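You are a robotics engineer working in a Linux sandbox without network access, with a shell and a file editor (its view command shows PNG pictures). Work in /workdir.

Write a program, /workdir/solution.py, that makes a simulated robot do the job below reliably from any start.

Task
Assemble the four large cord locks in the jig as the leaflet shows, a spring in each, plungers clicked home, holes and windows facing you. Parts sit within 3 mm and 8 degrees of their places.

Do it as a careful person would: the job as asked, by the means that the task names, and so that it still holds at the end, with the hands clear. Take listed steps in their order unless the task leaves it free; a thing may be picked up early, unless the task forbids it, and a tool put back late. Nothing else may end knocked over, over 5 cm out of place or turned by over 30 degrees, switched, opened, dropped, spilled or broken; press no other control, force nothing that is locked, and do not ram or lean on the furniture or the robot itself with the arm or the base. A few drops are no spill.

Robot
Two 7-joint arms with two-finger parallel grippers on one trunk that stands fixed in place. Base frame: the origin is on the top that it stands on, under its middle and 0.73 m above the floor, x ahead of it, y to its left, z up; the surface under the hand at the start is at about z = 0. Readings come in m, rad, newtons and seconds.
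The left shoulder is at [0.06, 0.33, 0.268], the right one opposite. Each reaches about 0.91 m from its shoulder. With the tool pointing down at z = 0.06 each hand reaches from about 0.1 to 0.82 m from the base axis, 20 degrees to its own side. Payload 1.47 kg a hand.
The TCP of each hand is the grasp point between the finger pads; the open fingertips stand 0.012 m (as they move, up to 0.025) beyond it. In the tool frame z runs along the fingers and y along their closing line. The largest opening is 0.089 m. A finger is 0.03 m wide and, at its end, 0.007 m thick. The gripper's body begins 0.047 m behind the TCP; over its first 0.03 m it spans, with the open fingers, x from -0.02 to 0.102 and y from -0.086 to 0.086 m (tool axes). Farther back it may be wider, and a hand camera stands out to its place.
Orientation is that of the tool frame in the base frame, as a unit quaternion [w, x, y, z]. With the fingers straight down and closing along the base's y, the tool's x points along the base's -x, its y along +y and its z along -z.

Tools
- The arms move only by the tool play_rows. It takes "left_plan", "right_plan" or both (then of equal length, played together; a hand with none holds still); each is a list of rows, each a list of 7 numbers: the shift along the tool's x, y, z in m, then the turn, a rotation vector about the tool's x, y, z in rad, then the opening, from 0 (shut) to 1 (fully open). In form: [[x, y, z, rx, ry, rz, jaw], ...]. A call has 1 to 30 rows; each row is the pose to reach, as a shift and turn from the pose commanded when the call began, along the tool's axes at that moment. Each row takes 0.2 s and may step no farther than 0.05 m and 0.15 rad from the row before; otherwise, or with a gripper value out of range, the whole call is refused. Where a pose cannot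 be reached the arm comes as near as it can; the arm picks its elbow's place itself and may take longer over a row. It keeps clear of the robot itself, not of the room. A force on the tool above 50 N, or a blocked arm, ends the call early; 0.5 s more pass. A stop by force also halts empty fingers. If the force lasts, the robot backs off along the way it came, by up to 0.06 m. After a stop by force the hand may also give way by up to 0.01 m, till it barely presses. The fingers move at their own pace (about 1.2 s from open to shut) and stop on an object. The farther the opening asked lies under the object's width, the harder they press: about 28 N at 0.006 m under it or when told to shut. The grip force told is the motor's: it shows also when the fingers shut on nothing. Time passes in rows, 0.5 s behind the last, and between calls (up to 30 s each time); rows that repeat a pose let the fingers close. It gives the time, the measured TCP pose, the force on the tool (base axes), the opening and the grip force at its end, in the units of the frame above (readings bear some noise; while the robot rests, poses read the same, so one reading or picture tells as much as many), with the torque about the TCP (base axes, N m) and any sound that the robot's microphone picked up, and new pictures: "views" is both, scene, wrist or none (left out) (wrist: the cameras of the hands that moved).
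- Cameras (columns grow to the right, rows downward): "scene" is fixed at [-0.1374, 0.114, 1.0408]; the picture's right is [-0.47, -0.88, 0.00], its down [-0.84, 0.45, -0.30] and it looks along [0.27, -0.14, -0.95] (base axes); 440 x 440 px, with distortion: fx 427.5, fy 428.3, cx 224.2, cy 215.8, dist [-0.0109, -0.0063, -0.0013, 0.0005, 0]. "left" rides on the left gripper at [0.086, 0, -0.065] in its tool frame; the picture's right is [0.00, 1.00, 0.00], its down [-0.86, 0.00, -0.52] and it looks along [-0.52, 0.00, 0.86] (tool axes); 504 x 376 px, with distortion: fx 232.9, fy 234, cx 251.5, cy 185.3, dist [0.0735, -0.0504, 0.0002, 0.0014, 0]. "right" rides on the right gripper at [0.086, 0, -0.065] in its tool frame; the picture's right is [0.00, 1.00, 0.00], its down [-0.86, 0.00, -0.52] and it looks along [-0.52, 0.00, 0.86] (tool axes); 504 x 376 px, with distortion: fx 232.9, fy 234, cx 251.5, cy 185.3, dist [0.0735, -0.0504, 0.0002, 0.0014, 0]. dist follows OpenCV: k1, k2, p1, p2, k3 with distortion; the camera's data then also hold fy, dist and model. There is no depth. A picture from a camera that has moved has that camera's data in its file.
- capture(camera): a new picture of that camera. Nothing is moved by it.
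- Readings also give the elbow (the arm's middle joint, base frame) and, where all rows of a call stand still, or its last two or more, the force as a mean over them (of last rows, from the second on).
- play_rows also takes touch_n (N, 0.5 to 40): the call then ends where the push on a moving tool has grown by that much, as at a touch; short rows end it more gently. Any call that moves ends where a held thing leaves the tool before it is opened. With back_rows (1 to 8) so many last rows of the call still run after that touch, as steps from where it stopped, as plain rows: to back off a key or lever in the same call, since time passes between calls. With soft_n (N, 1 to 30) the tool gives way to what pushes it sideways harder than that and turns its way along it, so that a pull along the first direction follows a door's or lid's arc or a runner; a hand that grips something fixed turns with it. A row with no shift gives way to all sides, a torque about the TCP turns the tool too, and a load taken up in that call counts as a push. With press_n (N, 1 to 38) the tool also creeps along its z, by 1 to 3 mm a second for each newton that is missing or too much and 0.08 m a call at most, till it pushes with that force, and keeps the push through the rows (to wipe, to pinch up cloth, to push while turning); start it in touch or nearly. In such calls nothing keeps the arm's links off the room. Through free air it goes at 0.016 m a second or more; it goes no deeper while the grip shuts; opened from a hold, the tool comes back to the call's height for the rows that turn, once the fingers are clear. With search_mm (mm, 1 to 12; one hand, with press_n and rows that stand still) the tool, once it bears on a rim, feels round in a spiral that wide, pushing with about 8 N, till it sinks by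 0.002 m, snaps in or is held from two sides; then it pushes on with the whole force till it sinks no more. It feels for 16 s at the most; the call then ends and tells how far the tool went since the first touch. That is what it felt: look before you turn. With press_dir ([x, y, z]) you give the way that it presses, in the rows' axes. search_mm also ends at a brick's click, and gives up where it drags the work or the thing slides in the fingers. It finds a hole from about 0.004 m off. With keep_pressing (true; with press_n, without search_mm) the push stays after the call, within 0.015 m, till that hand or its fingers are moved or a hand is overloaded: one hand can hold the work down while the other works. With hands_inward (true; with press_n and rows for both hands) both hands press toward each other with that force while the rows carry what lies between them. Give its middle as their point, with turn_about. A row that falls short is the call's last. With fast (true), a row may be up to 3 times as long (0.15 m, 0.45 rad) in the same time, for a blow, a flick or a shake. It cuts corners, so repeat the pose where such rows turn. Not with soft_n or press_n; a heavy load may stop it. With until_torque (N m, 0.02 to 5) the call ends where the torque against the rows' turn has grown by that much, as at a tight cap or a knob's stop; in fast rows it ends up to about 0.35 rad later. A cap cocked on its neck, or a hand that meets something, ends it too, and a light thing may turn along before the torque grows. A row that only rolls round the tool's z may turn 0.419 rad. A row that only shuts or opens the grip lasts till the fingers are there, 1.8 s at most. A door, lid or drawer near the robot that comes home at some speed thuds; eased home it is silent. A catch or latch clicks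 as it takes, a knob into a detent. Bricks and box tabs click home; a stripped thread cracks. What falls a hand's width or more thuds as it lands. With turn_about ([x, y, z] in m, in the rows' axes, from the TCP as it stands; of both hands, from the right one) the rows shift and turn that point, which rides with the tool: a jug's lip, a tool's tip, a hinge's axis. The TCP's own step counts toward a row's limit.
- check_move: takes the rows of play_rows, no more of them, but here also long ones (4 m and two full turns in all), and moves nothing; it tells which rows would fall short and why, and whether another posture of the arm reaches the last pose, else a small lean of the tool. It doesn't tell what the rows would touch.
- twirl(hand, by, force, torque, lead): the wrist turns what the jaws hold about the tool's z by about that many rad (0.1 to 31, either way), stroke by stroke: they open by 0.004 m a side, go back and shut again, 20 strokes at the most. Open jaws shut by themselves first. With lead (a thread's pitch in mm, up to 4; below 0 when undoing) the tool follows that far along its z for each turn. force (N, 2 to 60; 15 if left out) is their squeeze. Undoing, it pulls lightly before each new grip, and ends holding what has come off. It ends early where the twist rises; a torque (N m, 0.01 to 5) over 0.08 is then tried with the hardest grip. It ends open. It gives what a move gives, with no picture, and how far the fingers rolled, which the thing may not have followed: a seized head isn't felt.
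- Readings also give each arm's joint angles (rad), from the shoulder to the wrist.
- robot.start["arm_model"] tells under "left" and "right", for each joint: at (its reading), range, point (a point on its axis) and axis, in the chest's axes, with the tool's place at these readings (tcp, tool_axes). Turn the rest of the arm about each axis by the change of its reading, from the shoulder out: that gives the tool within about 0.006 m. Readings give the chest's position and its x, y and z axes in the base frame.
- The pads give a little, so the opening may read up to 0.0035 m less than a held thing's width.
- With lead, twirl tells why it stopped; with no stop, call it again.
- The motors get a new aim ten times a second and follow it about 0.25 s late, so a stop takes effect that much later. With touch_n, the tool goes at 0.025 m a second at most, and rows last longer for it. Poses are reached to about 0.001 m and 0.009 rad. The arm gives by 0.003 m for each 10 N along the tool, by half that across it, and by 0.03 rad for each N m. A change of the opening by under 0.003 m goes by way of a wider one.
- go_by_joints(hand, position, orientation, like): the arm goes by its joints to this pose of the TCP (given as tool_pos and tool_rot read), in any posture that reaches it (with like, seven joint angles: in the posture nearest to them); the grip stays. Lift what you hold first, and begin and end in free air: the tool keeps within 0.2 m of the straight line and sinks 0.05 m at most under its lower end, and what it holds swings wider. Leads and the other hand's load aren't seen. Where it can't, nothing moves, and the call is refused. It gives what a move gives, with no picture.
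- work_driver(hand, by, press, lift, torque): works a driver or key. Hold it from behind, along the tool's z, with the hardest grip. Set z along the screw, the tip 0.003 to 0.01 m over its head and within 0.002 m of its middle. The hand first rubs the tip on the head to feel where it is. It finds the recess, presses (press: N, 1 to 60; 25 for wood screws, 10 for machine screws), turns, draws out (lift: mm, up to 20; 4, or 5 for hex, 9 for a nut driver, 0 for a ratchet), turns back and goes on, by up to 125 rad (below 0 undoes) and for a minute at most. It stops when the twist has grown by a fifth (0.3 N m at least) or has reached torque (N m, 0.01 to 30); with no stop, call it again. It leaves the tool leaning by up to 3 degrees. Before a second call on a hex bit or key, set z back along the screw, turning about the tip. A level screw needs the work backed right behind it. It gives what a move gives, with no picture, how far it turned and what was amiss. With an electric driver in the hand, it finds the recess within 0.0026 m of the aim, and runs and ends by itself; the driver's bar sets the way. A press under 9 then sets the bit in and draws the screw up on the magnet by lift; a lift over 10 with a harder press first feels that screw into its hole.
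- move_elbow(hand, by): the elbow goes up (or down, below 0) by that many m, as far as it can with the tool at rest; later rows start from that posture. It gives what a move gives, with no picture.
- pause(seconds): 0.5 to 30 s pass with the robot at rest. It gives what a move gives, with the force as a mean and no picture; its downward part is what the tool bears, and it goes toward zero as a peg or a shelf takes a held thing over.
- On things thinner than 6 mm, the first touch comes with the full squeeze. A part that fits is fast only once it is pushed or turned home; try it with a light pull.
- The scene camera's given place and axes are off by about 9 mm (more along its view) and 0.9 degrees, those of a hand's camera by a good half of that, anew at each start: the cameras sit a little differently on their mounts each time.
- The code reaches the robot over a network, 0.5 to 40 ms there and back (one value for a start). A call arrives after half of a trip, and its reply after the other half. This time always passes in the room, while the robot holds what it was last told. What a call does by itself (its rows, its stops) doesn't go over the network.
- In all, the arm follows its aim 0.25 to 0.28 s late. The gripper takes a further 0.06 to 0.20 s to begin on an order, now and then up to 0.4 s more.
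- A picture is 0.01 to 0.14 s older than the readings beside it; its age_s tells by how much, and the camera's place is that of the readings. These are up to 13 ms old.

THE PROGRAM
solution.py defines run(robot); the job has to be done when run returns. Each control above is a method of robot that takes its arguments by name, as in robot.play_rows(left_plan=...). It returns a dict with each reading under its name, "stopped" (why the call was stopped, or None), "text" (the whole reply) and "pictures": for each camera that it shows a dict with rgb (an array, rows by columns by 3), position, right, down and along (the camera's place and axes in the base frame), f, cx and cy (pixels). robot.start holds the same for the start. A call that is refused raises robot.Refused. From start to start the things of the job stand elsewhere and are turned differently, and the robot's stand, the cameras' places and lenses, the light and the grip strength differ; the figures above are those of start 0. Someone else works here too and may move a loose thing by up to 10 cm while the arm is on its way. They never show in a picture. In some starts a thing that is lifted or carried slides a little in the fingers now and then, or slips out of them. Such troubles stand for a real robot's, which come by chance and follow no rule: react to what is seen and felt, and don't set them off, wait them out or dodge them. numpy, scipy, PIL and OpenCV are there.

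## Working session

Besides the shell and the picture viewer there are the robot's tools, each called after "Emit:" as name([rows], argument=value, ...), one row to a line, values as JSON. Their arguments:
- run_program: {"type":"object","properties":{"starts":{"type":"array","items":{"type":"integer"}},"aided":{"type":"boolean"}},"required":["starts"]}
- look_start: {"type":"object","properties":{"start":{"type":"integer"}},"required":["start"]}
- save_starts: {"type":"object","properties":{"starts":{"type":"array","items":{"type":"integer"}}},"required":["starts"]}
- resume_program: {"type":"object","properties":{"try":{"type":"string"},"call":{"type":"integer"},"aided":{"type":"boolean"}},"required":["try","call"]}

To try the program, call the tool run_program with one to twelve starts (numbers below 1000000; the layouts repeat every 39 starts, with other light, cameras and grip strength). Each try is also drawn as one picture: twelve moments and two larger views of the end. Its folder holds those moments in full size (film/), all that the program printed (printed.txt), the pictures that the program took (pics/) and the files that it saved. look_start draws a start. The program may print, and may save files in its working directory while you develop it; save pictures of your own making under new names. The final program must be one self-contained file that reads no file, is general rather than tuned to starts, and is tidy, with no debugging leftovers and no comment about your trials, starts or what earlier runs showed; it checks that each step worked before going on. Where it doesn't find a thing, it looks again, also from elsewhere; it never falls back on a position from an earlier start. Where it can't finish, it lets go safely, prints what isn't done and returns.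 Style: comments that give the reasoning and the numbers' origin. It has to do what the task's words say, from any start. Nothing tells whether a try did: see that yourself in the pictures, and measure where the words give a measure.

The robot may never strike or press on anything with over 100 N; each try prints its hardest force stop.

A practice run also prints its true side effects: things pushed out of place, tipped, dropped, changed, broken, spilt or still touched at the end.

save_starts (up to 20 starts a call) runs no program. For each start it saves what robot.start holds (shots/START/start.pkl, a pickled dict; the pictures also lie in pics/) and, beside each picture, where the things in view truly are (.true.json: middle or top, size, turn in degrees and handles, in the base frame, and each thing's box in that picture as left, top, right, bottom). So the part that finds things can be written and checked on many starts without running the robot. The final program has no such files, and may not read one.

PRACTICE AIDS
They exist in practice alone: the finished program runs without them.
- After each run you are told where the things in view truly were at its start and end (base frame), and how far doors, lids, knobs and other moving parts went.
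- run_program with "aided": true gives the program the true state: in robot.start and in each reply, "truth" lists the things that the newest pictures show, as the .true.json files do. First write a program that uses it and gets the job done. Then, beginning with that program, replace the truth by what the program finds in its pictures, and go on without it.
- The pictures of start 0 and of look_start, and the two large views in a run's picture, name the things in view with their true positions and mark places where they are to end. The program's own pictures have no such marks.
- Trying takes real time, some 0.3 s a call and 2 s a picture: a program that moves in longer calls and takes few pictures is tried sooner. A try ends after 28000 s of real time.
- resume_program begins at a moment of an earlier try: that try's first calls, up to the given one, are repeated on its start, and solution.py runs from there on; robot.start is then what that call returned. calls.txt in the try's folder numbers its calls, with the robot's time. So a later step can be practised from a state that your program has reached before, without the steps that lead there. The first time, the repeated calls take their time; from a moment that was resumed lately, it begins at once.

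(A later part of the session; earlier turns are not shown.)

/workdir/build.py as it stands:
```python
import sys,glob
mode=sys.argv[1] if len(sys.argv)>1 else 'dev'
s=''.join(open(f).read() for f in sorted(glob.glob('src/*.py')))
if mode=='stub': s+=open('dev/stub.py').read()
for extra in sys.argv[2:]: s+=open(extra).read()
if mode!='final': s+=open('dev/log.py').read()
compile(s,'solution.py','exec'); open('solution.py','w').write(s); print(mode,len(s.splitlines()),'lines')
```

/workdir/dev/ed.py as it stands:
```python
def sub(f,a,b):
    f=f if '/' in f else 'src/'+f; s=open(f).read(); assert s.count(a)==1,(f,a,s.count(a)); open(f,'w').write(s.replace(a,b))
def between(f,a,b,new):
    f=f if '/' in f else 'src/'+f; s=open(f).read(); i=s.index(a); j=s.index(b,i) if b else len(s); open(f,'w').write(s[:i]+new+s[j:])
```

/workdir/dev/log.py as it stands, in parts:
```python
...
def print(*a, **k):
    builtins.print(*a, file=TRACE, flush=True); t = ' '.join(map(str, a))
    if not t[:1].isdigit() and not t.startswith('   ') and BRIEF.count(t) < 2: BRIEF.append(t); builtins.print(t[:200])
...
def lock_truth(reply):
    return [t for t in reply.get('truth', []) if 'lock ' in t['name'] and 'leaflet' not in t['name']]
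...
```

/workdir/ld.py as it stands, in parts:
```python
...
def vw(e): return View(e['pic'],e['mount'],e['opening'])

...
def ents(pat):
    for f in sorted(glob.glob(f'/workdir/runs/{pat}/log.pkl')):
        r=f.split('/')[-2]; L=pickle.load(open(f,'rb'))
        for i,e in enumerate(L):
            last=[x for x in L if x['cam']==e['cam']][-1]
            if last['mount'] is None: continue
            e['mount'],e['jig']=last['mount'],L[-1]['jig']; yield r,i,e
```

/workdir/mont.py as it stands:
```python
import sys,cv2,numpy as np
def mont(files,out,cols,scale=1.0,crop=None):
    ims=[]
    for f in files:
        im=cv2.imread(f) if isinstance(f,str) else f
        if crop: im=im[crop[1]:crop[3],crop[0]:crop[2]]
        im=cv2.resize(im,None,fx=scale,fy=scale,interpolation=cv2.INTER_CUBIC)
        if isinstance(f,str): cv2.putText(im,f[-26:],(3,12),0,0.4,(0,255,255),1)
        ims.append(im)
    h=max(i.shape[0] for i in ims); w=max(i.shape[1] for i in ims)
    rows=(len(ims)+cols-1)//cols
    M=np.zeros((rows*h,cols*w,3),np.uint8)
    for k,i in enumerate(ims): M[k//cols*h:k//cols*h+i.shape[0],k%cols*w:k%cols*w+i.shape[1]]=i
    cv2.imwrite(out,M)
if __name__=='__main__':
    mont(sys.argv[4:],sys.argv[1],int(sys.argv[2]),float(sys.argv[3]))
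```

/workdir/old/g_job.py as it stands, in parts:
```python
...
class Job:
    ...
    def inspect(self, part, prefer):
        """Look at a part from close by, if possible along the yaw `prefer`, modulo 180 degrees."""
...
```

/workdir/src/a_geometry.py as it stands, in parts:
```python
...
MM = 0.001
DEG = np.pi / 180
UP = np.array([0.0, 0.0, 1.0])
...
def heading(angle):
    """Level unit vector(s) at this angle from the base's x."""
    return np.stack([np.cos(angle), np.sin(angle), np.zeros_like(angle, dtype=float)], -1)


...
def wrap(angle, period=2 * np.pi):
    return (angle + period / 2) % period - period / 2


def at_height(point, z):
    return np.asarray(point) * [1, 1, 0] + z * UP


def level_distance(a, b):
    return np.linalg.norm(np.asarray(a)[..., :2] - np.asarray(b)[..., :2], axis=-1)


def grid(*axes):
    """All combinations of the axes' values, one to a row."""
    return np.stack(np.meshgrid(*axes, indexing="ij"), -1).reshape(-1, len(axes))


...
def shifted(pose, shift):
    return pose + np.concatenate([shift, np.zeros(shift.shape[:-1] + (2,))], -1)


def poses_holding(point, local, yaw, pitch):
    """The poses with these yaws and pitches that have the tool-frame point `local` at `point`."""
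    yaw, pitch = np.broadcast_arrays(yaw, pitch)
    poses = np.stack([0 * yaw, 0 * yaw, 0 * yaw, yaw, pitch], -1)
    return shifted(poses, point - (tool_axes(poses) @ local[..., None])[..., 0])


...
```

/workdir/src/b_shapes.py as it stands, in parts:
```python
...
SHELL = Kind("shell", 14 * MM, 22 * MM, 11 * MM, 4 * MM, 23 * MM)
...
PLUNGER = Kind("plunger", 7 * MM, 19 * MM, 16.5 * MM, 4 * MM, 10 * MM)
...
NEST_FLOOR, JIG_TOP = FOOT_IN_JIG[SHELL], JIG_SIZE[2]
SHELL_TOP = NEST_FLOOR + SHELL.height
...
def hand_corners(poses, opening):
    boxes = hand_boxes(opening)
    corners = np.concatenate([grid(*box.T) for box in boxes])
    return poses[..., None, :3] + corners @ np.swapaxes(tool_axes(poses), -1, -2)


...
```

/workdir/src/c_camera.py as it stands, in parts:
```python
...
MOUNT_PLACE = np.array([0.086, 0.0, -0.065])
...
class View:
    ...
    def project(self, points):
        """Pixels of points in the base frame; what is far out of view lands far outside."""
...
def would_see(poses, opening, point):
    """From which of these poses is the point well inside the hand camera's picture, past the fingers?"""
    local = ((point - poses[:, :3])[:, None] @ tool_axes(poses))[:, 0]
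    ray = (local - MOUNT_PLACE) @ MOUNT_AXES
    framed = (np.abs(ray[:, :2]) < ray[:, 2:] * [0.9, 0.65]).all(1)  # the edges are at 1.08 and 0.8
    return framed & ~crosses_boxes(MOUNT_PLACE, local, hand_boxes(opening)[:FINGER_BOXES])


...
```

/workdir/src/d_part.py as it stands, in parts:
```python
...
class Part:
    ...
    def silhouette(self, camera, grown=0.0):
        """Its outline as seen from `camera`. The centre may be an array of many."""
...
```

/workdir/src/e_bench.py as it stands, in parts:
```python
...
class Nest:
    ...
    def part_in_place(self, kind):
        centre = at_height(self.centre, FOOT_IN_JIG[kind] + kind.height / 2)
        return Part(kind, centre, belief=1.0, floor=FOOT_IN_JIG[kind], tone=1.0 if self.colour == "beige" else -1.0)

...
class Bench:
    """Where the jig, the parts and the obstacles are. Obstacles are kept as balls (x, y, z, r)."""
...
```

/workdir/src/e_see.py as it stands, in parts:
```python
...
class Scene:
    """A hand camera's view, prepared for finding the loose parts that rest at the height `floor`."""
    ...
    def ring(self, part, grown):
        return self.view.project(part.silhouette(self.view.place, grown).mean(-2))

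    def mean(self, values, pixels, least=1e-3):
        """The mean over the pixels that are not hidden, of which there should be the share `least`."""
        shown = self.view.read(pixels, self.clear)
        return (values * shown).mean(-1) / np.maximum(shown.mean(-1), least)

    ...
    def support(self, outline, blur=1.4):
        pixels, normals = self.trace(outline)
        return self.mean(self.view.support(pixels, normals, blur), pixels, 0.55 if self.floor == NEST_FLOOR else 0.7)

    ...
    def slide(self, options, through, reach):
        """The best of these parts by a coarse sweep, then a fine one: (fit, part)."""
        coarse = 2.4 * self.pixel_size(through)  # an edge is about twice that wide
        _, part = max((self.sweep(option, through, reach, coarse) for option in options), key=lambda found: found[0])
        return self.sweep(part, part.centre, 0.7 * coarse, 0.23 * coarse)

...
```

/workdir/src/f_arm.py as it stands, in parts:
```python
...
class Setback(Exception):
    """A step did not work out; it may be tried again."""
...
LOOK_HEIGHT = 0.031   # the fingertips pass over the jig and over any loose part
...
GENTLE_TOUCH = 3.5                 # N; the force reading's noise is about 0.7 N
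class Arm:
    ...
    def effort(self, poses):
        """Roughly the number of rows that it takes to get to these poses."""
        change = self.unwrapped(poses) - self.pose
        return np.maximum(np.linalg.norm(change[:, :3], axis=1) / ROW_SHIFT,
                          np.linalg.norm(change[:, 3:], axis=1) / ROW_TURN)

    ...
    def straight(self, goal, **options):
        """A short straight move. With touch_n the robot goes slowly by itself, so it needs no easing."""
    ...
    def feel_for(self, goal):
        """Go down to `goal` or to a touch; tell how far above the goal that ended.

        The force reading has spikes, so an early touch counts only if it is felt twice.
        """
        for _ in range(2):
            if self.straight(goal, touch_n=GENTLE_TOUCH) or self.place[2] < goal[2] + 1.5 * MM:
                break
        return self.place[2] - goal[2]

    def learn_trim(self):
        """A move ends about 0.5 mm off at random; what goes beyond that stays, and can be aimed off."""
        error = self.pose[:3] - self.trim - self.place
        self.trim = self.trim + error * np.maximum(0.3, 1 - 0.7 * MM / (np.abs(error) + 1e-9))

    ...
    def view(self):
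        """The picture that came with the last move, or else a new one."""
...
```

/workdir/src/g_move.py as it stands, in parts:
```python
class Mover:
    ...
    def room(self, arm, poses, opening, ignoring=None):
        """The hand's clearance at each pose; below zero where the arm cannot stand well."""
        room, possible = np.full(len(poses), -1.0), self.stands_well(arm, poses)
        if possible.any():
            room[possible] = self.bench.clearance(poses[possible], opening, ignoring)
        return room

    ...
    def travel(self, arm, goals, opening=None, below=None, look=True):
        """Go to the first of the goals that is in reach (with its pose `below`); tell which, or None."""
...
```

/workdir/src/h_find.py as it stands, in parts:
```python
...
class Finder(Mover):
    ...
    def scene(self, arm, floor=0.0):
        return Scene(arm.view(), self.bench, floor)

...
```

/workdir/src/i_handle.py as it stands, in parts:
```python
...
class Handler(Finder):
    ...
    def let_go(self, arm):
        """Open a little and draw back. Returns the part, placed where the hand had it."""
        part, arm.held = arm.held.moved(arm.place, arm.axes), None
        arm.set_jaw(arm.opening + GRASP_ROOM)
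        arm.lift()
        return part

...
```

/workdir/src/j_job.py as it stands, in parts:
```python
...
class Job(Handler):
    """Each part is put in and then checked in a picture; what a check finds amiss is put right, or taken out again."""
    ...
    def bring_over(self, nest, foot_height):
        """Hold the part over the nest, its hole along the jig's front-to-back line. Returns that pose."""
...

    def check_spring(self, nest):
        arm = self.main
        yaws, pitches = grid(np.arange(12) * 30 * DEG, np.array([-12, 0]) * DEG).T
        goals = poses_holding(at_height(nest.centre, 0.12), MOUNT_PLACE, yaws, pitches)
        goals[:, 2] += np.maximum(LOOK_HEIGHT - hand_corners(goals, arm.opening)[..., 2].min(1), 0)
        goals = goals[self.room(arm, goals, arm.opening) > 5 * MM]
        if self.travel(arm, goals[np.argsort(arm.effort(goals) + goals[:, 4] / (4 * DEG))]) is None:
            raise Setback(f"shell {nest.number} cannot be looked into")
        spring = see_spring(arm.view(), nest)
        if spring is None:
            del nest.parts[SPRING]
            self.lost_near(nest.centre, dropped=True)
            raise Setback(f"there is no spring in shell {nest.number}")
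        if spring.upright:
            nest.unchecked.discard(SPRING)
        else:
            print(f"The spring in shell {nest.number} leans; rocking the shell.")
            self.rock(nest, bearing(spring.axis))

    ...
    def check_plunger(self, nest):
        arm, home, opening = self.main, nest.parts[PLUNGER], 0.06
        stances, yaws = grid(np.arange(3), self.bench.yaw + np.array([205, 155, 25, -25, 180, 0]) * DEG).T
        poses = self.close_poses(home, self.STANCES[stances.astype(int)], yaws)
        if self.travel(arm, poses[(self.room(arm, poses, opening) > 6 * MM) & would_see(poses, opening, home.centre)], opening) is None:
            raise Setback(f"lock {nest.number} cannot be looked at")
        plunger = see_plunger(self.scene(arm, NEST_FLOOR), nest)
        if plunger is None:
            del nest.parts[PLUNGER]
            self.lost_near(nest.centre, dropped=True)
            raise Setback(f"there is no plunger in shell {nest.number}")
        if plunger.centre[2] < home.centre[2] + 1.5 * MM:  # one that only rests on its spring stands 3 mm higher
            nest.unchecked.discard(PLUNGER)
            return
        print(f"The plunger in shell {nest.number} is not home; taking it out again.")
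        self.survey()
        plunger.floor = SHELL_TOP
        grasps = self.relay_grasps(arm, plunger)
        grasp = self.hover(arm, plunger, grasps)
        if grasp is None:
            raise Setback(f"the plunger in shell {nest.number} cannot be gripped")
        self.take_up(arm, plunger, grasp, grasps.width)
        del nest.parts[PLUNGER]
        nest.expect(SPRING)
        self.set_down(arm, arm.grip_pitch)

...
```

```bash
cd /workdir; python ev.py 021_start52 | cut -c1-500 | tail -22; python ev.py 021_start65 | tr -d '\n' | cut -c1-3000; grep -n "no plunger" -B4 runs/021_start52/trace.txt | cut -c1-220;  grep -n "met something" -B6 runs/021_start52/trace.txt | cut -c1-260; grep -h go_by_joints runs/021_*/trace.txt | cut -c1-130 | head -5
```

```text
P sl*3 c blsh(304.2,668.3)b10.5 blsh(304.,669.5)b12.2 29:GRIP(l305,669,31,-158,0 o 0.0271 g 13.3) 34:TAKE_TURN(l216,545,49,180,-0)
 c blsh(215.6,545.2)b8.8 c c blsh(218.1,545.8)b12.3 c besh(245.6,652.)b7.6 besh(244.6,651.)b11.9 46:GRIP(l244,652,32,-60,0 o 0.0272 g 13.2) 51:TAKE_TURN(l217,494,50,179,0)
 c besh(216.2,495.1)b8.1 c blsh(214.4,774.1)b8.7 c blsh(216.6,773.4)b13.0 blsh(216.4,773.8)b16.1 62:GRIP(l215,776,31,-76,6 o 0.0269 g 13.8) 67:TAKE_TURN(l218,446,51,180,6)
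 c blsh(215.,445.7)b8.9 c blsh(215.9,445.7)b10.7 sl*5 c c besh(412.2,727.1)b6.6 besh(411.5,729.4)b8.9 92:GRIP(l408,733,32,-58,11 o 0.0276 g 16.5) 98:TAKE_TURN(l219,396,52,-172,11)
 c besh(215.2,396.3)b8.2 X*3 c stsp(170.,385.6)b5.9 X X c stsp(170.2,385.6)b6.5 sl*8 U U sl*7 157:GRIP(l167,385,36,-180,25 o 0.0069 g 26.1) 163:DOWN(l312,310,36,130,25)
 c stsp(275.5,585.1)b1.8 c stsp(277.2,585.5)b5.7 stsp(276.9,585.8)b6.4 173:GRIP(l276,584,33,-90,0 o 0.0065 g 25.8) 179:TAKE_TURN(l223,533,65,129,28)
 c stsp(313.8,308.6)b6.4 c c stsp(314.4,308.9)b7.3 stsp(313.9,309.1)b7.5 194:GRIP(l313,307,35,-150,0 o 0.0148 g 0.0) 194:Setback: the fingers met something beside the steel spring.
 c stsp(314.2,309.)b8.5 c stsp(314.1,309.1)b9.4 stsp(314.2,309.1)b7.3 204:GRIP(l313,308,33,-30,-0 o 0.007 g 26.8) 212:TAKE_TURN(l227,487,65,156,28)
 c stsp(308.1,749.4)b7.1 c c stsp(308.4,750.)b8.9 stsp(308.4,750.2)b7.4 226:GRIP(l309,751,32,-150,6 o 0.0067 g 26.8) 232:TAKE_TURN(l223,433,63,128,34)
 c stsp(42.9,205.8)b11.1 c stsp(43.3,205.8)b12.3 stsp(43.8,205.8)b11.8 247:GRIP(l39,198,31,60,25 o 0.0066 g 25.5) 252:DOWN(l246,167,31,20,25)
 c stsp(253.8,170.4)b6.4 c stsp(254.2,169.9)b6.0 stsp(254.6,169.6)b6.8 261:GRIP(l255,166,33,120,11 o 0.0066 g 27.1) 267:TAKE_TURN(l228,401,64,-160,39)
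 c blpl(222.,279.)b12.6 c blpl(221.,280.4)b14.9 blpl(221.8,279.7)b12.1 281:GRIP(l225,282,37,-156,15 o 0.0143 g 12.0) 287:DOWN(l297,232,36,-136,15)
 c blpl(166.6,227.5)b13.2 c blpl(167.,228.6)b13.5 c blpl(167.8,229.5)b12.8 blpl(167.9,228.1)b6.6 299:GRIP(l175,229,36,10,-20 o 0.0139 g 13.6) 305:DOWN(l262,173,37,20,-20)
 c blpl(293.6,231.5)b13.5 c NO c blpl(254.4,171.6)b13.0 c c blpl(253.6,170.5)b9.6 blpl(254.8,170.3)b7.3 319:GRIP(l254,171,37,-147,0 o 0.0144 g 13.3) 'snap' 327:TAKE_TURN(l218,544,65,-180,0)
 c bepl(321.7,188.5)b8.3 c c bepl(322.,189.7)b7.7 c bepl(322.1,190.6)b11.0 bepl(322.2,189.8)b7.2 342:GRIP(l322,189,38,112,-0 o 0.0144 g 13.3) 'snap' 349:TAKE_TURN(l217,495,65,180,-0)
 sl c blpl(221.,258.9)b13.5 c c blpl(221.7,260.5)b13.7 blpl(221.5,259.7)b12.8 364:GRIP(l228,263,36,-161,11 o 0.0143 g 11.9) 'snap' 370:TAKE_TURN(l221,441,63,152,11)
 c bepl(68.7,172.)b5.1 c bepl(67.4,173.5)b7.6 c c bepl(68.6,173.6)b7.9 sl*9 bepl(76.2,165.9)b4.5 409:GRIP(l76,165,36,139,25 o 0.0144 g 13.6) 415:DOWN(l242,148,37,169,25)
 c bepl(231.4,150.8)b9.8 c bepl(232.4,151.5)b9.5 bepl(232.2,150.8)b8.8 424:GRIP(l233,146,36,107,11 o 0.0146 g 13.5) 'snap' 430:TAKE_TURN(l219,394,63,180,11)
 434:Setback: there is no plunger in shell 4.
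 c NO sl*9 X X c c NO X*3 c c NO X X c NO X*5 c NO X*5 c NO c NO sl*21 X*4 sl*3 X X sl*3 U U sl*6 c c 587:Setback: the left arm was stopped on its way.
 X X c NO X*3 c NO X*5 c NO sl sl U U sl*8 X c c NO P sr sr P P c NO c c NO c NO c c NO*3 sl*16 sl
P c NO c blsh(173.2,519.4)b15.5 blsh(173.2,521.1)b15.7 21:GRIP(l172,522,31,-106,0 o 0.0268 g 9.7) 26:TAKE_TURN(l316,546,50,-180,0) c blsh(315.7,544.5)b13.7 c blsh(316.8,543.2)b6.8 c besh(412.2,655.6)b6.8 besh(413.2,657.4)b8.8 37:GRIP(l413,658,32,-156,-0 o 0.0273 g 11.1) 42:TAKE_TURN(l316,495,49,179,0) c besh(315.7,493.8)b10.1 sl c blsh(213.4,457.7)b11.6 c blsh(213.6,459.3)b8.7 blsh(214.6,458.)b13.0 55:GRIP(l217,459,31,177,6 o 0.0274 g 11.1) 60:TAKE_TURN(l318,446,50,-170,6) c blsh(316.1,444.5)b13.5 c blsh(315.5,443.6)b14.4 c besh(339.,649.7)b7.3 besh(339.8,650.6)b11.9 71:GRIP(l340,650,30,-113,0 o 0.0267 g 9.7) 76:TAKE_TURN(l315,396,50,-180,0) c besh(314.3,395.9)b7.9 c c stsp(394.7,710.2)b9.0 c stsp(394.6,710.2)b6.9 stsp(394.,710.6)b5.7 88:GRIP(l394,711,32,-30,0 o 0.0068 g 8.0) 95:TAKE_TURN(l326,543,64,165,28) sl sl c stsp(279.2,222.)b4.8 c stsp(276.2,221.9)b5.4 stsp(276.3,222.2)b6.0 111:GRIP(l275,223,33,-90,0 o 0.0067 g 8.0) 118:TAKE_TURN(l324,486,64,138,28) c stsp(439.,168.4)b6.1 c stsp(439.5,167.8)b7.0 stsp(439.2,168.)b3.5 130:GRIP(l438,168,32,180,0 o 0.0068 g 6.0) 137:TAKE_TURN(l323,438,65,140,28) sl*12 c c NO U U c NO c NO c c NO c bepl(301.2,173.5)b12.5 c bepl(361.,194.3)b8.1T X c c blpl(119.2,398.)b9.8 c stsp(198.1,294.7)b2.0 c stsp(197.1,295.9)b0.7 c stsp(197.7,294.6)b0.7 stsp(197.3,294.7)b0.0 203:GRIP(l205,299,30,-150,25 o 0.0067 g 5.5) 208:DOWN(l321,297,31,-130,25) c stsp(316.4,289.4)b6.3 c stsp(316.2,290.)b4.6 stsp(316.9,289.9)b5.8 217:GRIP(l316,292,32,150,0 o 0.0068 g 4.6) 223:TAKE_TURN(l325,402,64,-148,28) c blpl(352.1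,375.6)b8.6 c blpl(350.7,375.5)b12.2 c c blpl(349.8,377.6)b8.0 blpl(351.1,377.7)b5.5 238:GRIP(l364,378,37,-180,0 o 0.014 g 9.6) 'snap' 244:TAKE_TURN(l329,544,64,172,0) c bepl(358.9,193.8)b10.3 c c bepl(359.5,191.4)b11.3 bepl(360.6,192.2)b7.4 256:GRIP(l360,194,37,177,0 o 0.0144 g 12.3) 'snap' 262:TAKE_TURN(l315,495,64,179,-0) X c blpl(120.,398.5)b9.6 c blpl(119.4,399.4)b8.6 X X blpl(119.2,397.2)b9.2 278:GRIP(l122,410,35,-115,33 o 0.0144 g 9.2) 284:DOWN(l215,540,34,-96,33) c blpl(214.7,527.1)b13.3 c blpl(212.8,528.)b15.2 blpl(214.4,528.7)b13.5 293:GRIP(l214,529,38,-118,0 o 0.0143 g 11.7) 'snap' 299:TAKE_TURN(l315,445,64,-179,0) c bepl(301.4,169.7)b11.0 c bepl(299.5,171.)b11.5 bepl(301.6,170.9)b6.5 310:GRIP(l300,172,38,-138,0 o 0.0144 g 8.5) 'snap' 316:TAKE_TURN(l316,396,65,178,-0) P
541-431 [1666+0.9] take_turn/put_plunger/let_go/lift t1063 l 6 [222.4 395.2  82.4] [179.8  10.9] o 0.0221 g 0.0 F [-0.3, -0.3, 0.0] 
542-432 [1667+0.6] take_turn/check_plunger/raise_elbow move_elbow  [[-0.0965, 0.3152, 0.5206], [-0.0888, -0.3589, 0.5249]] t: 1063.6 left_tool_pos: [0.2224, 0.3954, 0.0823] left_tool_rot: [0.0, 0.995, -0.002, -0.096] lef
543-434 [1668+2.3] take_turn/check_plunger t1066 l 11 [187.9 382.6  83.7] [-155.   38.] o 0.0605 g 0.1 F [-0.5, -0.4, 0.6] 
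544-     #113 shell [0.214, 0.394, 0.026] y-87 t1; plunger [0.214, 0.394, 0.037] y-88 t1 
545:Setback: there is no plunger in shell 4.
240-190 [738+3.3] take_turn/fetch/pick/hover/raise_elbow move_elbow  [[-0.0503, 0.2947, 0.5448], [-0.0888, -0.3589, 0.5249]] t: 486.1 left_tool_pos: [0.2839, 0.2919, 0.0565] left_tool_rot: [0.002, 0.971, 0.238, 0.0] left_wris
241-192 [741+3.5] take_turn/fetch/pick/hover t488 l 7 [313.6 307.9  56.7] [-149.8    0.4] o 0.0148 g 0.0 F [-0.4, -0.2, -0.1] 
242-     #52 spring [0.314, 0.309, 0.007] y69 t0 
243-       add seen steel spring [313.9 309.1   7. ] b7.5 -> steel spring [313.7 309.    7. ] b50.0 hs0.00 es0.00
244-193 [746+3.2] take_turn/fetch/pick/take_up/feel_for/straight t491 l 5 [313.4 306.6  35. ] [-149.8    0.4] o 0.0148 g 0.0 F [0.0, -0.2, -0.2] 
245-194 [749+1.5] take_turn/fetch/pick/take_up/set_jaw t492 l 1 [313.3 306.6  35.1] [-149.8    0.3] o 0.0148 g 0.0 F [-1.0, -0.3, -1.2] 
246:Setback: the fingers met something beside the steel spring.
134 [498+4.0] take_turn/fetch/move_into_open/survey/look_somewhere_new/unwind/unwind_shoulder go_by_joints  [[0.0587, 0.3249, 0.56
570 [2006+1.9] take_turn/fetch/find/look_somewhere_new/unwind/unwind_shoulder go_by_joints  [[0.057, 0.3252, 0.5658], [-0.0405, -0
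615 [2098+2.9] take_turn/fetch/find/look_somewhere_new/unwind/unwind_shoulder go_by_joints  [[0.0589, 0.3279, 0.5669], [-0.0417, -
174 [671+4.9] take_turn/fetch/find/study/go_close/unwind/unwind_shoulder go_by_joints  [[0.0583, 0.3284, 0.5653], [-0.0842, -0.356
```

```bash
cd /workdir; cat > d2.py <<'E'
from ld import *
ims=[]
for r,i,e in ents(sys.argv[1]):
    if e['tag'].endswith('check_plunger'):
        v=vw(e); b=Bench(*e['jig']); n=b.nests[e['nest']-1]; s=Scene(v,b,NEST_FLOOR)
        shell,home=n.part_in_place(SHELL),n.part_in_place(PLUNGER); f,shell=s.slide([shell],shell.centre,4*MM)
        lifts=np.arange(-2,12,0.25)[:,None]*MM*UP
        o=replace(home,centre=at_height(shell.centre,home.centre[2])+lifts).silhouette(v.place); o=o[:,o[0,:,:,2].min(-1)>home.centre[2]-MM]; fits=s.support(o)
        print(r,i,round(f,2),((shell.centre-n.centre)*1000).round(1)[:2],fits.max().round(2),lifts[fits.argmax(),2]*1000)
        im=np.ascontiguousarray(cv2.resize(v.rgb,None,fx=2,fy=2,interpolation=cv2.INTER_CUBIC).clip(0,255).astype('u1')[...,::-1])
        for x in s.ring(shell,0): cv2.circle(im,tuple((2*x+.5).round().astype(int)),1,(0,255,0),-1)
        for x in v.project(o[fits.argmax()].mean(-2)): cv2.circle(im,tuple((2*x+.5).round().astype(int)),1,(0,0,255),-1)
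        x,y=(2*v.project(at_height(n.centre,.032))).astype(int); im=np.pad(im,((110,110),(110,110),(0,0))); ims.append(im[y:y+220,x:x+220][::-1,::-1])
while len(ims)%4: ims.append(0*ims[0])
cv2.imwrite('v/a.png',np.vstack([np.hstack(ims[i:i+4]) for i in range(0,len(ims),4)]))
E
python d2.py '021_*'; grep -n "stopped on its way" -B3 runs/021_start52/trace.txt | cut -c1-420
```

```text
021_start52 84 0.67 [ 0.1 -1.3] 0.79 0.75
021_start52 90 0.56 [ 0.5 -0.5] 0.84 0.75
021_start52 96 0.61 [-0.6 -1.1] 0.89 0.75
021_start52 113 0.6 [-0.7 -1.2] 0.55 1.25
021_start65 74 0.67 [-0.7  0.2] 0.87 0.5
021_start65 79 0.6 [-1.9 -0.4] 0.78 1.0
021_start65 87 0.69 [-0.2  0.1] 0.89 0.75
021_start65 92 0.59 [ 0.  -0.4] 0.77 0.75
750-587 [2046+3.3] take_turn/fetch/find/study/go_close t1459 l 20 [ 12.6 242.  108.9] [83.6 29.8] o 0.0446 g 0.0 F [-0.6, -0.5, -0.4] 
751-     TEXT t: 1459.2 left_tool_pos: [0.0126, 0.242, 0.1089] left_tool_rot: [0.193, -0.644, 0.72, 0.17] left_wrist_force: [-0.6, -0.5, -0.4] left_moment: [0.01, 0.01, 0.01] left_opening: 0.0446 left_grip_force: 0.0 left_joint angles: [0.974, -1.147, 0.972, 2.95, 0.648, 1.71, -0.518] left_elbow: [-0.1183, 0.5155
752-     #155  
753:Setback: the left arm was stopped on its way.
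```

View /workdir/v/a.png

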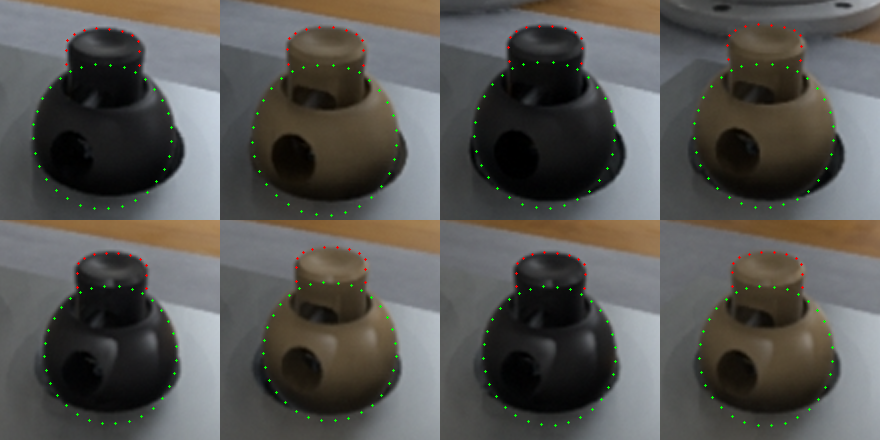

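```bash
cd /workdir; python - <<'E'
import sys; sys.path.insert(0,'dev')
from ed import *
f='f_arm.py'
between(f,'''        The force reading has spikes''','''    def learn_trim''','''        The force reading has spikes and a move may end short, so an early end counts only the second time.
        """
        for _ in range(2):
            untouched = self.straight(goal, touch_n=GENTLE_TOUCH)
            if self.place[2] < goal[2] + 1.5 * MM:
                break
            if untouched:
                self.learn_trim()
        return self.place[2] - goal[2]

''')
f='j_job.py'
between(f,'''    def check_spring''','''        if spring is None:''','''    def inspect(self, nest, poses, opening, see, in_place):
        """What `see` finds in the nest, or None. Anything amiss is believed only after looks from three sides."""
        findings, poses = [], poses[self.room(self.main, poses, opening) > 5 * MM]
        while len(findings) < 3 and (chosen := self.travel(self.main, poses, opening)) is not None:
            findings.append(see())
            if findings[-1] and in_place(findings[-1]):
                break
            poses = poses[np.abs(wrap(poses[:, 3] - poses[chosen, 3])) > 35 * DEG]
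        if not findings:
            raise Setback(f"nest {nest.number} cannot be looked at")
        return next(filter(None, reversed(findings)), None)

    def check_spring(self, nest):
        arm, opening = self.main, 0.015
        yaws, pitches = grid(np.arange(12) * 30 * DEG, np.array([-12, 0]) * DEG).T
        poses = poses_holding(at_height(nest.centre, 0.12), MOUNT_PLACE, yaws, pitches)
        poses[:, 2] += np.maximum(LOOK_HEIGHT - hand_corners(poses, opening)[..., 2].min(1), 0)
        spring = self.inspect(nest, poses[np.argsort(arm.effort(poses) + pitches / (4 * DEG))], opening,
                              lambda: see_spring(arm.view(), nest), lambda spring: spring.upright)
''')
between(f,'''        if self.travel(arm, poses[(self.room(arm, poses, opening) > 6 * MM) & would_see''','''        if plunger is None:''','''
        def is_home(plunger):  # it then shows 1 mm high; one that only rests on its spring stands 3 mm higher still
            return plunger.centre[2] < home.centre[2] + 2.4 * MM

        plunger = self.inspect(nest, poses[would_see(poses, opening, home.centre)], opening,
                               lambda: see_plunger(self.scene(arm, NEST_FLOOR), nest), is_home)
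''')
sub(f,'''        if plunger.centre[2] < home.centre[2] + 1.5 * MM:  # one that only rests on its spring stands 3 mm higher
''','''        if is_home(plunger):
''')
E
cat > dev/x_provoke.py <<'E'

_rng = np.random.default_rng()
def _put_spring(self, nest):
    arm = self.main
    over = self.bring_over(nest, SHELL_TOP + 6 * MM)
    off = 2.5 * MM * heading(_rng.uniform(0, 6.3))
    arm.feel_for(shifted(over, off + (SHELL_TOP + 0.5 * MM - hand_corners(over, arm.opening)[:, 2].min()) * UP))
    self.let_go(arm)
Job.put_spring = _put_spring
E
cat > dev/x_say.py <<'E'

_see_spring = see_spring
def see_spring(view, nest):
    s = _see_spring(view, nest); t = [t['tilt'] for t in lock_truth(view.picture) if 'spring' in t['name'] and level_distance(t['centre'], nest.centre) < 0.012]
    print('SPRING' if not (s and s.upright and t in ([0], [1], [])) else '      spring', nest.number, s and ('upright' if s.upright else 'leans'), t); return s
_see_plunger = see_plunger
def see_plunger(scene, nest):
    s = _see_plunger(scene, nest); print('      plunger', nest.number, s and round(s.centre[2] * 1000 - 36.5, 2)); return s
LIMIT = 3300
E
python build.py dev dev/x_provoke.py dev/x_say.py
```

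```text
dev 2078 lines
```

Emit:
run_program(starts=[54,60,67,68], aided=true)

```text
start 54: the program ran to its end; ended at 2063 s after 818 calls; force stops 0; side effects: none; picture: runs/022_start54/film.png
truly, at the start (base frame, m): large lock shell middle [0.18, 0.403, 0.011], turned 119.0 degrees; large lock shell middle [0.206, 0.315, 0.011], turned -121.0 degrees; lock spring middle [0.207, 0.455, 0.007], turned 124.0 degrees; large lock shell middle [0.088, 0.413, 0.011], turned 140.0 degrees; lock spring middle [0.227, 0.405, 0.007], turned 144.0 degrees; large lock shell middle [0.365, 0.576, 0.011], turned -40.0 degrees; large lock plunger middle [0.317, 0.327, 0.01], turned 112.0 degrees; large lock plunger middle [0.282, 0.152, 0.01], turned -114.0 degrees; large lock plunger middle [0.356, 0.506, 0.01], turned -73.0 degrees; large lock plunger middle [0.182, 0.256, 0.01], turned 26.0 degrees; cord spool middle [0.555, -0.055, 0.038], turned -52.0 degrees; cord spool middle [0.575, 0.1, 0.038], turned -160.0 degrees; cord spool middle [0.615, 0.02, 0.038], turned -104.0 degrees; blue buckle body middle [0.376, -0.093, 0.006], turned -84.0 degrees; yellow buckle body middle [0.294, -0.02, 0.006], turned -104.0 degrees; black buckle body middle [0.294, -0.092, 0.007], turned -82.0 degrees
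truly, at the end (base frame, m): large lock shell middle [0.266, 0.445, 0.026], turned -89.0 degrees; lock spring middle [0.264, 0.344, 0.024], turned 69.0 degrees; large lock shell middle [0.266, 0.394, 0.026], turned -91.0 degrees; large lock shell middle [0.264, 0.344, 0.026], turned 90.0 degrees; large lock shell middle [0.264, 0.296, 0.026], turned -89.0 degrees; large lock plunger middle [0.264, 0.344, 0.037], turned 93.0 degrees; large lock plunger middle [0.266, 0.394, 0.037], turned -89.0 degrees; large lock plunger middle [0.356, 0.506, 0.01], turned -73.0 degrees; large lock plunger middle [0.264, 0.296, 0.037], turned 93.0 degrees; spring block middle [0.36, 0.37, 0.006], turned -90.0 degrees; cord lock leaflet middle [0.522, 0.371, 0.133], turned -90.0 degrees; buckle leaflet middle [0.554, -0.33, 0.133], turned -90.0 degrees
Setback: the black shell slipped out of the fingers.
Setback: the black shell cannot be gripped where it is.
Setback: the black shell cannot be gripped where it is.
SPRING 1 leans [20]
SPRING 1 leans [20]
The spring in shell 1 leans; rocking the shell.
Setback: shell 1 cannot be gripped.
Setback: there is no shell in nest 1.
Setback: no black shell is to be seen.
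Not done: the shell of lock 1.
Not done: the spring of lock 1.
Not done: the plunger of lock 1.

start 60: the program ran to its end; ended at 2942 s after 1034 calls; force stops 0; side effects: none; picture: runs/022_start60/film.png
truly, at the start (base frame, m): large lock shell middle [0.326, 0.422, 0.011], turned -18.0 degrees; lock spring middle [0.302, 0.293, 0.003], turned -137.0 degrees; large lock shell middle [0.279, 0.517, 0.011], turned -37.0 degrees; large lock shell middle [0.25, 0.586, 0.011], turned 169.0 degrees; lock spring middle [0.297, 0.084, 0.007], turned 92.0 degrees; large lock shell middle [0.413, 0.623, 0.011], turned -140.0 degrees; lock spring middle [0.317, 0.135, 0.007], turned 10.0 degrees; large lock plunger middle [0.194, 0.384, 0.01], turned 94.0 degrees; large lock plunger middle [0.402, 0.307, 0.01], turned 32.0 degrees; large lock plunger middle [0.203, 0.312, 0.01], turned 77.0 degrees; large lock plunger middle [0.219, 0.144, 0.01], turned 63.0 degrees; cord spool middle [0.575, 0.05, 0.038], turned -160.0 degrees; yellow buckle body middle [0.294, -0.07, 0.006], turned -104.0 degrees; cord spool middle [0.555, -0.105, 0.038], turned -52.0 degrees; blue buckle body middle [0.376, -0.143, 0.006], turned -84.0 degrees; cord spool middle [0.615, -0.03, 0.038], turned -104.0 degrees
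truly, at the end (base frame, m): large lock shell middle [0.266, 0.395, 0.026], turned -90.0 degrees; large lock shell middle [0.266, 0.346, 0.026], turned -90.0 degrees; large lock shell middle [0.266, 0.294, 0.026], turned 92.0 degrees; lock spring middle [0.266, 0.294, 0.024], turned 77.0 degrees; large lock shell middle [0.266, 0.246, 0.026], turned -90.0 degrees; large lock plunger middle [0.189, 0.459, 0.01], turned 94.0 degrees; large lock plunger middle [0.266, 0.346, 0.037], turned 90.0 degrees; large lock plunger middle [0.203, 0.312, 0.01], turned 77.0 degrees; large lock plunger middle [0.219, 0.144, 0.01], turned 63.0 degrees; spring block middle [0.36, 0.32, 0.006], turned -90.0 degrees; cord lock leaflet middle [0.554, 0.32, 0.133], turned -90.0 degrees; buckle leaflet middle [0.554, -0.38, 0.133], turned -90.0 degrees
SPRING 1 leans [22]
SPRING 1 leans [22]
The spring in shell 1 leans; rocking the shell.
Setback: shell 1 cannot be gripped.
Setback: there is no shell in nest 1.
Setback: no black shell is to be seen.
Setback: no steel spring is to be seen.
Setback: the beige plunger slipped out of the fingers.
Setback: there is no plunger in shell 2.
WATCHDOG

start 67: the program ran to its end; ended at 1155 s after 463 calls; force stops 0; side effects: none; picture: runs/022_start67/film.png
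truly, at the start (base frame, m): large lock shell middle [0.44, 0.263, 0.011], turned 158.0 degrees; large lock shell middle [0.166, 0.284, 0.011], turned 107.0 degrees; lock spring middle [0.35, 0.105, 0.007], turned 167.0 degrees; large lock shell middle [0.119, 0.195, 0.011], turned 115.0 degrees; large lock shell middle [0.188, 0.21, 0.011], turned -124.0 degrees; lock spring middle [0.184, -0.09, 0.007], turned -167.0 degrees; large lock plunger middle [0.123, -0.06, 0.01], turned 11.0 degrees; large lock plunger middle [0.241, 0.14, 0.01], turned -53.0 degrees; large lock plunger middle [0.211, 0.058, 0.01], turned -173.0 degrees; large lock plunger middle [0.321, -0.095, 0.01], turned 46.0 degrees; stock carton middle [0.635, 0.403, 0.147], turned -85.0 degrees; stock carton middle [0.635, 0.397, 0.105], turned -89.0 degrees; stock carton middle [0.635, 0.403, 0.063], turned -93.0 degrees; cord lock leaflet middle [0.585, 0.125, 0.133], turned -91.0 degrees; stock carton middle [0.635, 0.397, 0.021], turned -88.0 degrees; spring block middle [0.41, 0.12, 0.006], turned -90.0 degrees
truly, at the end (base frame, m): large lock shell middle [0.315, 0.194, 0.026], turned 90.0 degrees; lock spring middle [0.315, 0.095, 0.024], turned -87.0 degrees; large lock shell middle [0.314, 0.045, 0.026], turned -91.0 degrees; large lock shell middle [0.315, 0.095, 0.026], turned 91.0 degrees; large lock shell middle [0.314, 0.146, 0.026], turned -90.0 degrees; large lock plunger middle [0.315, 0.095, 0.037], turned 89.0 degrees; large lock plunger middle [0.314, 0.146, 0.037], turned -90.0 degrees; large lock plunger middle [0.315, 0.194, 0.037], turned 90.0 degrees; large lock plunger middle [0.314, 0.045, 0.037], turned 91.0 degrees; red buckle body middle [0.253, -0.342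, 0.006], turned -80.0 degrees; black buckle body middle [0.344, -0.342, 0.007], turned -82.0 degrees; buckle leaflet middle [0.604, -0.58, 0.133], turned -90.0 degrees; blue buckle body middle [0.426, -0.343, 0.006], turned -84.0 degrees; stock carton middle [0.635, 0.403, 0.147], turned -85.0 degrees; green buckle body middle [0.263, -0.267, 0.006], turned -95.0 degrees; yellow buckle body middle [0.344, -0.27, 0.006], turned -104.0 degrees
Setback: the beige shell is not where it was.
Setback: the beige shell slipped out of the fingers.

start 68: the program ran to its end; ended at 756 s after 298 calls; force stops 0; side effects: none; picture: runs/022_start68/film.png
truly, at the start (base frame, m): large lock shell middle [0.168, 0.171, 0.011], turned -162.0 degrees; lock spring middle [0.236, 0.161, 0.007], turned 42.0 degrees; large lock shell middle [0.358, -0.045, 0.011], turned -73.0 degrees; large lock shell middle [0.381, 0.401, 0.011], turned 45.0 degrees; lock spring middle [0.261, 0.228, 0.007], turned 3.0 degrees; large lock shell middle [0.312, 0.303, 0.011], turned 37.0 degrees; large lock plunger middle [0.323, -0.171, 0.01], turned 82.0 degrees; large lock plunger middle [0.155, 0.015, 0.01], turned -166.0 degrees; large lock plunger middle [0.225, 0.044, 0.01], turned -171.0 degrees; large lock plunger middle [0.124, -0.122, 0.01], turned -15.0 degrees; stock carton middle [0.635, 0.403, 0.147], turned -85.0 degrees; stock carton middle [0.635, 0.397, 0.105], turned -89.0 degrees; stock carton middle [0.635, 0.403, 0.063], turned -93.0 degrees; stock carton middle [0.635, 0.397, 0.021], turned -88.0 degrees; spring block middle [0.41, 0.12, 0.006], turned -90.0 degrees; cord lock leaflet middle [0.604, 0.12, 0.133], turned -90.0 degrees
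truly, at the end (base frame, m): large lock shell middle [0.314, 0.195, 0.026], turned -95.0 degrees; large lock shell middle [0.315, 0.145, 0.026], turned -90.0 degrees; lock spring middle [0.316, 0.094, 0.024], turned 5.0 degrees; large lock shell middle [0.316, 0.094, 0.026], turned 90.0 degrees; large lock shell middle [0.315, 0.045, 0.026], turned 91.0 degrees; large lock plunger middle [0.316, 0.094, 0.037], turned 90.0 degrees; large lock plunger middle [0.315, 0.145, 0.037], turned 92.0 degrees; large lock plunger middle [0.314, 0.195, 0.037], turned -78.0 degrees; large lock plunger middle [0.315, 0.045, 0.037], turned -89.0 degrees; red buckle body middle [0.253, -0.342, 0.006], turned -80.0 degrees; black buckle body middle [0.344, -0.342, 0.007], turned -82.0 degrees; buckle leaflet middle [0.604, -0.58, 0.133], turned -90.0 degrees; blue buckle body middle [0.426, -0.343, 0.006], turned -84.0 degrees; stock carton middle [0.635, 0.403, 0.147], turned -85.0 degrees; green buckle body middle [0.263, -0.267, 0.006], turned -95.0 degrees; yellow buckle body middle [0.344, -0.27, 0.006], turned -104.0 degrees
Setback: the black plunger slipped out of the fingers.
```

```bash
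cd /workdir; python ev.py 022_start54 | cut -c1-420 | head -24; grep -n "rocking the shell" -A14 runs/022_start54/trace.txt | cut -c1-200; echo; python ev.py 022_start68 | cut -c1-420 | tail -8 | head -5
```

```text
P X X c blsh(177.1,400.4)b12.5 sl*17 blsh(177.9,400.8)b11.4 67:GRIP(l184,406,30,-152,25 o 0.0271 g 7.3) 73:DOWN(l212,551,29,-172,25)
 X c blsh(87.3,410.5)b11.8 X blsh(87.1,410.5)b12.7 84:GRIP(l90,424,29,-102,33 o 0.0271 g 8.4) 87:Setback: the black shell slipped out of the fingers.
 sl*9 c blsh(207.8,549.9)b13.9 X*19 128:Setback: the black shell cannot be gripped where it is.
 c blsh(208.3,550.)b12.6 X*19 150:Setback: the black shell cannot be gripped where it is.
 c blsh(208.7,550.3)b11.8 blsh(207.1,549.8)b13.8 157:GRIP(l209,551,32,9,0 o 0.0271 g 7.6) 164:TAKE_TURN(l264,445,51,-180,0)
 c blsh(263.9,443.1)b14.2 c c blsh(266.3,443.8)b13.4 c c besh(205.,312.9)b8.3 c besh(204.6,315.9)b6.5 180:GRIP(l214,315,31,-180,15 o 0.0267 g 8.4) 185:DOWN(l332,213,32,-150,15)
 c besh(323.,209.4)b6.4 besh(324.2,209.7)b8.7 192:GRIP(l328,211,32,-180,0 o 0.0267 g 8.8) 198:TAKE_TURN(l268,395,49,-179,-0)
 c besh(263.4,391.5)b10.0 c blsh(129.1,558.2)b13.5 blsh(130.5,558.5)b16.9 207:GRIP(l133,562,32,-112,6 o 0.0268 g 8.2) 213:TAKE_TURN(l268,344,51,-180,6)
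 c blsh(263.4,343.3)b13.0 c c besh(363.8,573.6)b9.9 besh(364.1,574.7)b11.4 223:GRIP(l367,579,33,-130,6 o 0.0269 g 8.8) 228:TAKE_TURN(l269,294,52,-180,6)
 c besh(263.6,293.5)b7.7 c stsp(226.3,404.5)b7.3 c stsp(226.,404.2)b1.0 240:GRIP(l219,405,35,-180,15 o 0.0068 g 5.4) 245:DOWN(l238,548,35,-160,15)
 c stsp(206.3,454.8)b8.9 c stsp(206.,454.5)b6.1 stsp(206.6,454.2)b7.8 254:GRIP(l209,456,31,-150,6 o 0.0066 g 4.3) 259:TAKE_TURN(l271,444,64,-180,6)
 268:The spring in shell 1 leans; rocking the shell.
 270:Setback: shell 1 cannot be gripped.
 273:Setback: there is no shell in nest 1.
 sl*9 c blpl(354.2,503.3)b12.3 c blpl(316.3,324.)b7.9 c bepl(179.9,254.6)b8.5 c stsp(198.4,147.6)b6.6 c bepl(279.,150.2)b10.0 c stsp(227.6,78.4)b5.4 c c NO sl*8 c NO*3 c stsp(277.4,492.3)b-1.1T sl*39 P sr sr X P P c blpl(313.8,327.4)b7.5 c blpl(316.5,327.7)b10.9 c stsp(199.5,149.)b7.1 c stsp(228.6,80.6)b7.2 c stsp(243.8,549.8)b8.3 c blpl(354.3,506.7)b5.7 c bepl(179.9,254.8)b9.4 c bepl(279.,149.9)b11.8 c c NO c NO c c
 c stsp(244.4,548.9)b7.4 c stsp(245.1,548.7)b9.4 stsp(244.4,549.7)b6.3 700:GRIP(l247,550,32,-90,-0 o 0.0069 g 3.9) 705:TAKE_TURN(l265,395,63,-179,-0)
 c stsp(198.6,148.6)b8.1 c stsp(198.,147.6)b5.8 stsp(200.3,147.3)b5.8 716:GRIP(l201,150,30,180,6 o 0.0066 g 18.6) 722:TAKE_TURN(l268,344,64,180,6)
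 c stsp(228.2,78.8)b6.0 c stsp(229.1,78.)b6.1 stsp(228.4,78.5)b6.5 735:GRIP(l229,78,31,150,6 o 0.0067 g 5.0) 740:TAKE_TURN(l267,296,64,180,6)
 c c bepl(180.7,255.7)b10.3 c bepl(179.6,255.4)b9.6 c bepl(182.1,256.6)b11.6 blpl(184.1,250.)b3.1 757:GRIP(l186,248,36,116,25 o 0.0144 g 8.9) 762:DOWN(l231,123,36,136,25)
 c bepl(279.6,150.)b10.4 c bepl(280.2,151.8)b9.1 bepl(280.4,150.3)b6.5 771:GRIP(l282,150,38,154,0 o 0.0145 g 9.2) 'snap' 777:TAKE_TURN(l267,394,65,179,0)
 c blpl(314.3,324.4)b7.0 c blpl(315.,326.6)b4.8 blpl(315.4,326.6)b3.3 789:GRIP(l317,326,38,-173,6 o 0.0144 g 9.6) 'snap' 795:TAKE_TURN(l266,345,65,168,6)
 c bepl(222.4,128.4)b10.7 c bepl(224.1,129.9)b11.8 bepl(223.7,129.1)b10.7 806:GRIP(l226,128,37,133,6 o 0.0141 g 8.8) 'snap' 813:TAKE_TURN(l269,296,64,179,6)
 P
338:The spring in shell 1 leans; rocking the shell.
339-269 [704+0.9] take_turn/check_spring/rock/study_shell/study/go_close/raise_elbow move_elbow  [[0.0054, 0.2573, 0.549], [-0.077, -0.3326, 0.5303]] t: 568.7 left_tool_pos: [0.3089, 0.3696, 0.0561] l
340-270 [705+0.8] take_turn/check_spring/rock/study_shell/study/go_close/raise_elbow move_elbow  [[0.0043, 0.2562, 0.55], [-0.064, -0.3165, 0.5394]] t: 569.6 left_tool_pos: [0.3089, 0.3696, 0.0562] le
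341-Setback: shell 1 cannot be gripped.
342-271 [705+1.5] recover/lift t571 l 6 [308.  370.4  81.5] [-60.    0.3] o 0.0145 g 0.0 F [0.7, 0.4, 0.6] 
343-272 [707+0.7] take_turn/check_shell/study_shell/study/go_close/raise_elbow move_elbow  [[-0.0274, 0.2632, 0.5457], [-0.064, -0.3165, 0.5394]] t: 572.3 left_tool_pos: [0.3079, 0.3702, 0.0811] left_
344-273 [708+0.8] take_turn/check_shell/study_shell/study/go_close/raise_elbow move_elbow  [[-0.03, 0.263, 0.5453], [-0.0451, -0.2905, 0.5441]] t: 573.3 left_tool_pos: [0.3078, 0.3703, 0.0813] left_to
345-Setback: there is no shell in nest 1.
346-274 [708+0.7] take_turn/fetch/find/study/go_close/raise_elbow move_elbow  [[-0.03, 0.263, 0.5453], [-0.0456, -0.2904, 0.5433]] t: 574.2 left_tool_pos: [0.3079, 0.3703, 0.0813] left_tool_rot: [0.00
347-275 [709+0.6] take_turn/fetch/find/look_somewhere_new/raise_elbow move_elbow  [[-0.03, 0.263, 0.5453], [-0.0456, -0.2904, 0.5433]] t: 575.0 left_tool_pos: [0.3079, 0.3703, 0.0813] left_tool_rot: [
348-277 [710+2.9] take_turn/fetch/find/look_somewhere_new t578 l 11 [290.1 419.2 139. ] [-24.    0.2] o 0.089 g 0.0 F [-0.3, 0.4, 0.0] 
349-     #65 shell [0.266, 0.445, 0.026] y-89 t0; spring [0.268, 0.444, 0.024] y-86 t20 
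350-       update_map stsp11 stsp-4 stsp13 bepl10 blsh1 blpl25 bepl16 blpl17 stsp52
351-       update_map stsp11 stsp-4 stsp13 bepl10 blsh1 blpl25 bepl16 blpl17 stsp52
352-278 [717+2.8] take_turn/fetch/find/look_somewhere_new/raise_elbow move_elbow  [[-0.0664, 0.2387, 0.5204], [-0.0456, -0.2904, 0.5433]] t: 582.1 left_tool_pos: [0.29, 0.419, 0.1388] left_tool_rot: [

 sl c stsp(399.,-162.2)b8.1 c stsp(399.3,-162.9)b9.6 stsp(399.1,-163.1)b8.9 148:GRIP(l398,-162,33,-20,0 o 0.0066 g 8.4) 155:TAKE_TURN(l312,47,63,180,-0)
 c blpl(223.6,43.9)b8.5 c blpl(226.2,44.8)b12.3 blpl(225.,43.9)b10.4 166:GRIP(l225,44,37,98,0 o 0.0145 g 9.1) 'snap' 172:TAKE_TURN(l316,194,64,180,0)
 c bepl(153.9,13.8)b6.7 c bepl(156.,13.4)b6.8 c bepl(154.3,12.7)b7.3 bepl(154.8,14.1)b8.8 185:GRIP(l155,13,38,-90,0 o 0.0139 g 12.3) 'snap' 192:TAKE_TURN(l313,145,65,168,-0)
 c blpl(321.4,-172.)b11.8 c blpl(322.9,-170.5)b13.9 blpl(323.3,-172.2)b9.5 203:GRIP(l323,-171,38,161,0 o 0.0143 g 12.6) 206:Setback: the black plunger slipped out of the fingers.
 sl*13 c blpl(346.6,-87.1)b6.4T c blpl(357.9,-93.9)b4.6T c blpl(346.1,-88.3)b4.5T blpl(349.1,-88.3)b7.8T 248:GRIP(l362,-95,27,150,-0 o 0.0141 g 11.6) 253:DOWN(l359,-101,34,180,-72)
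```

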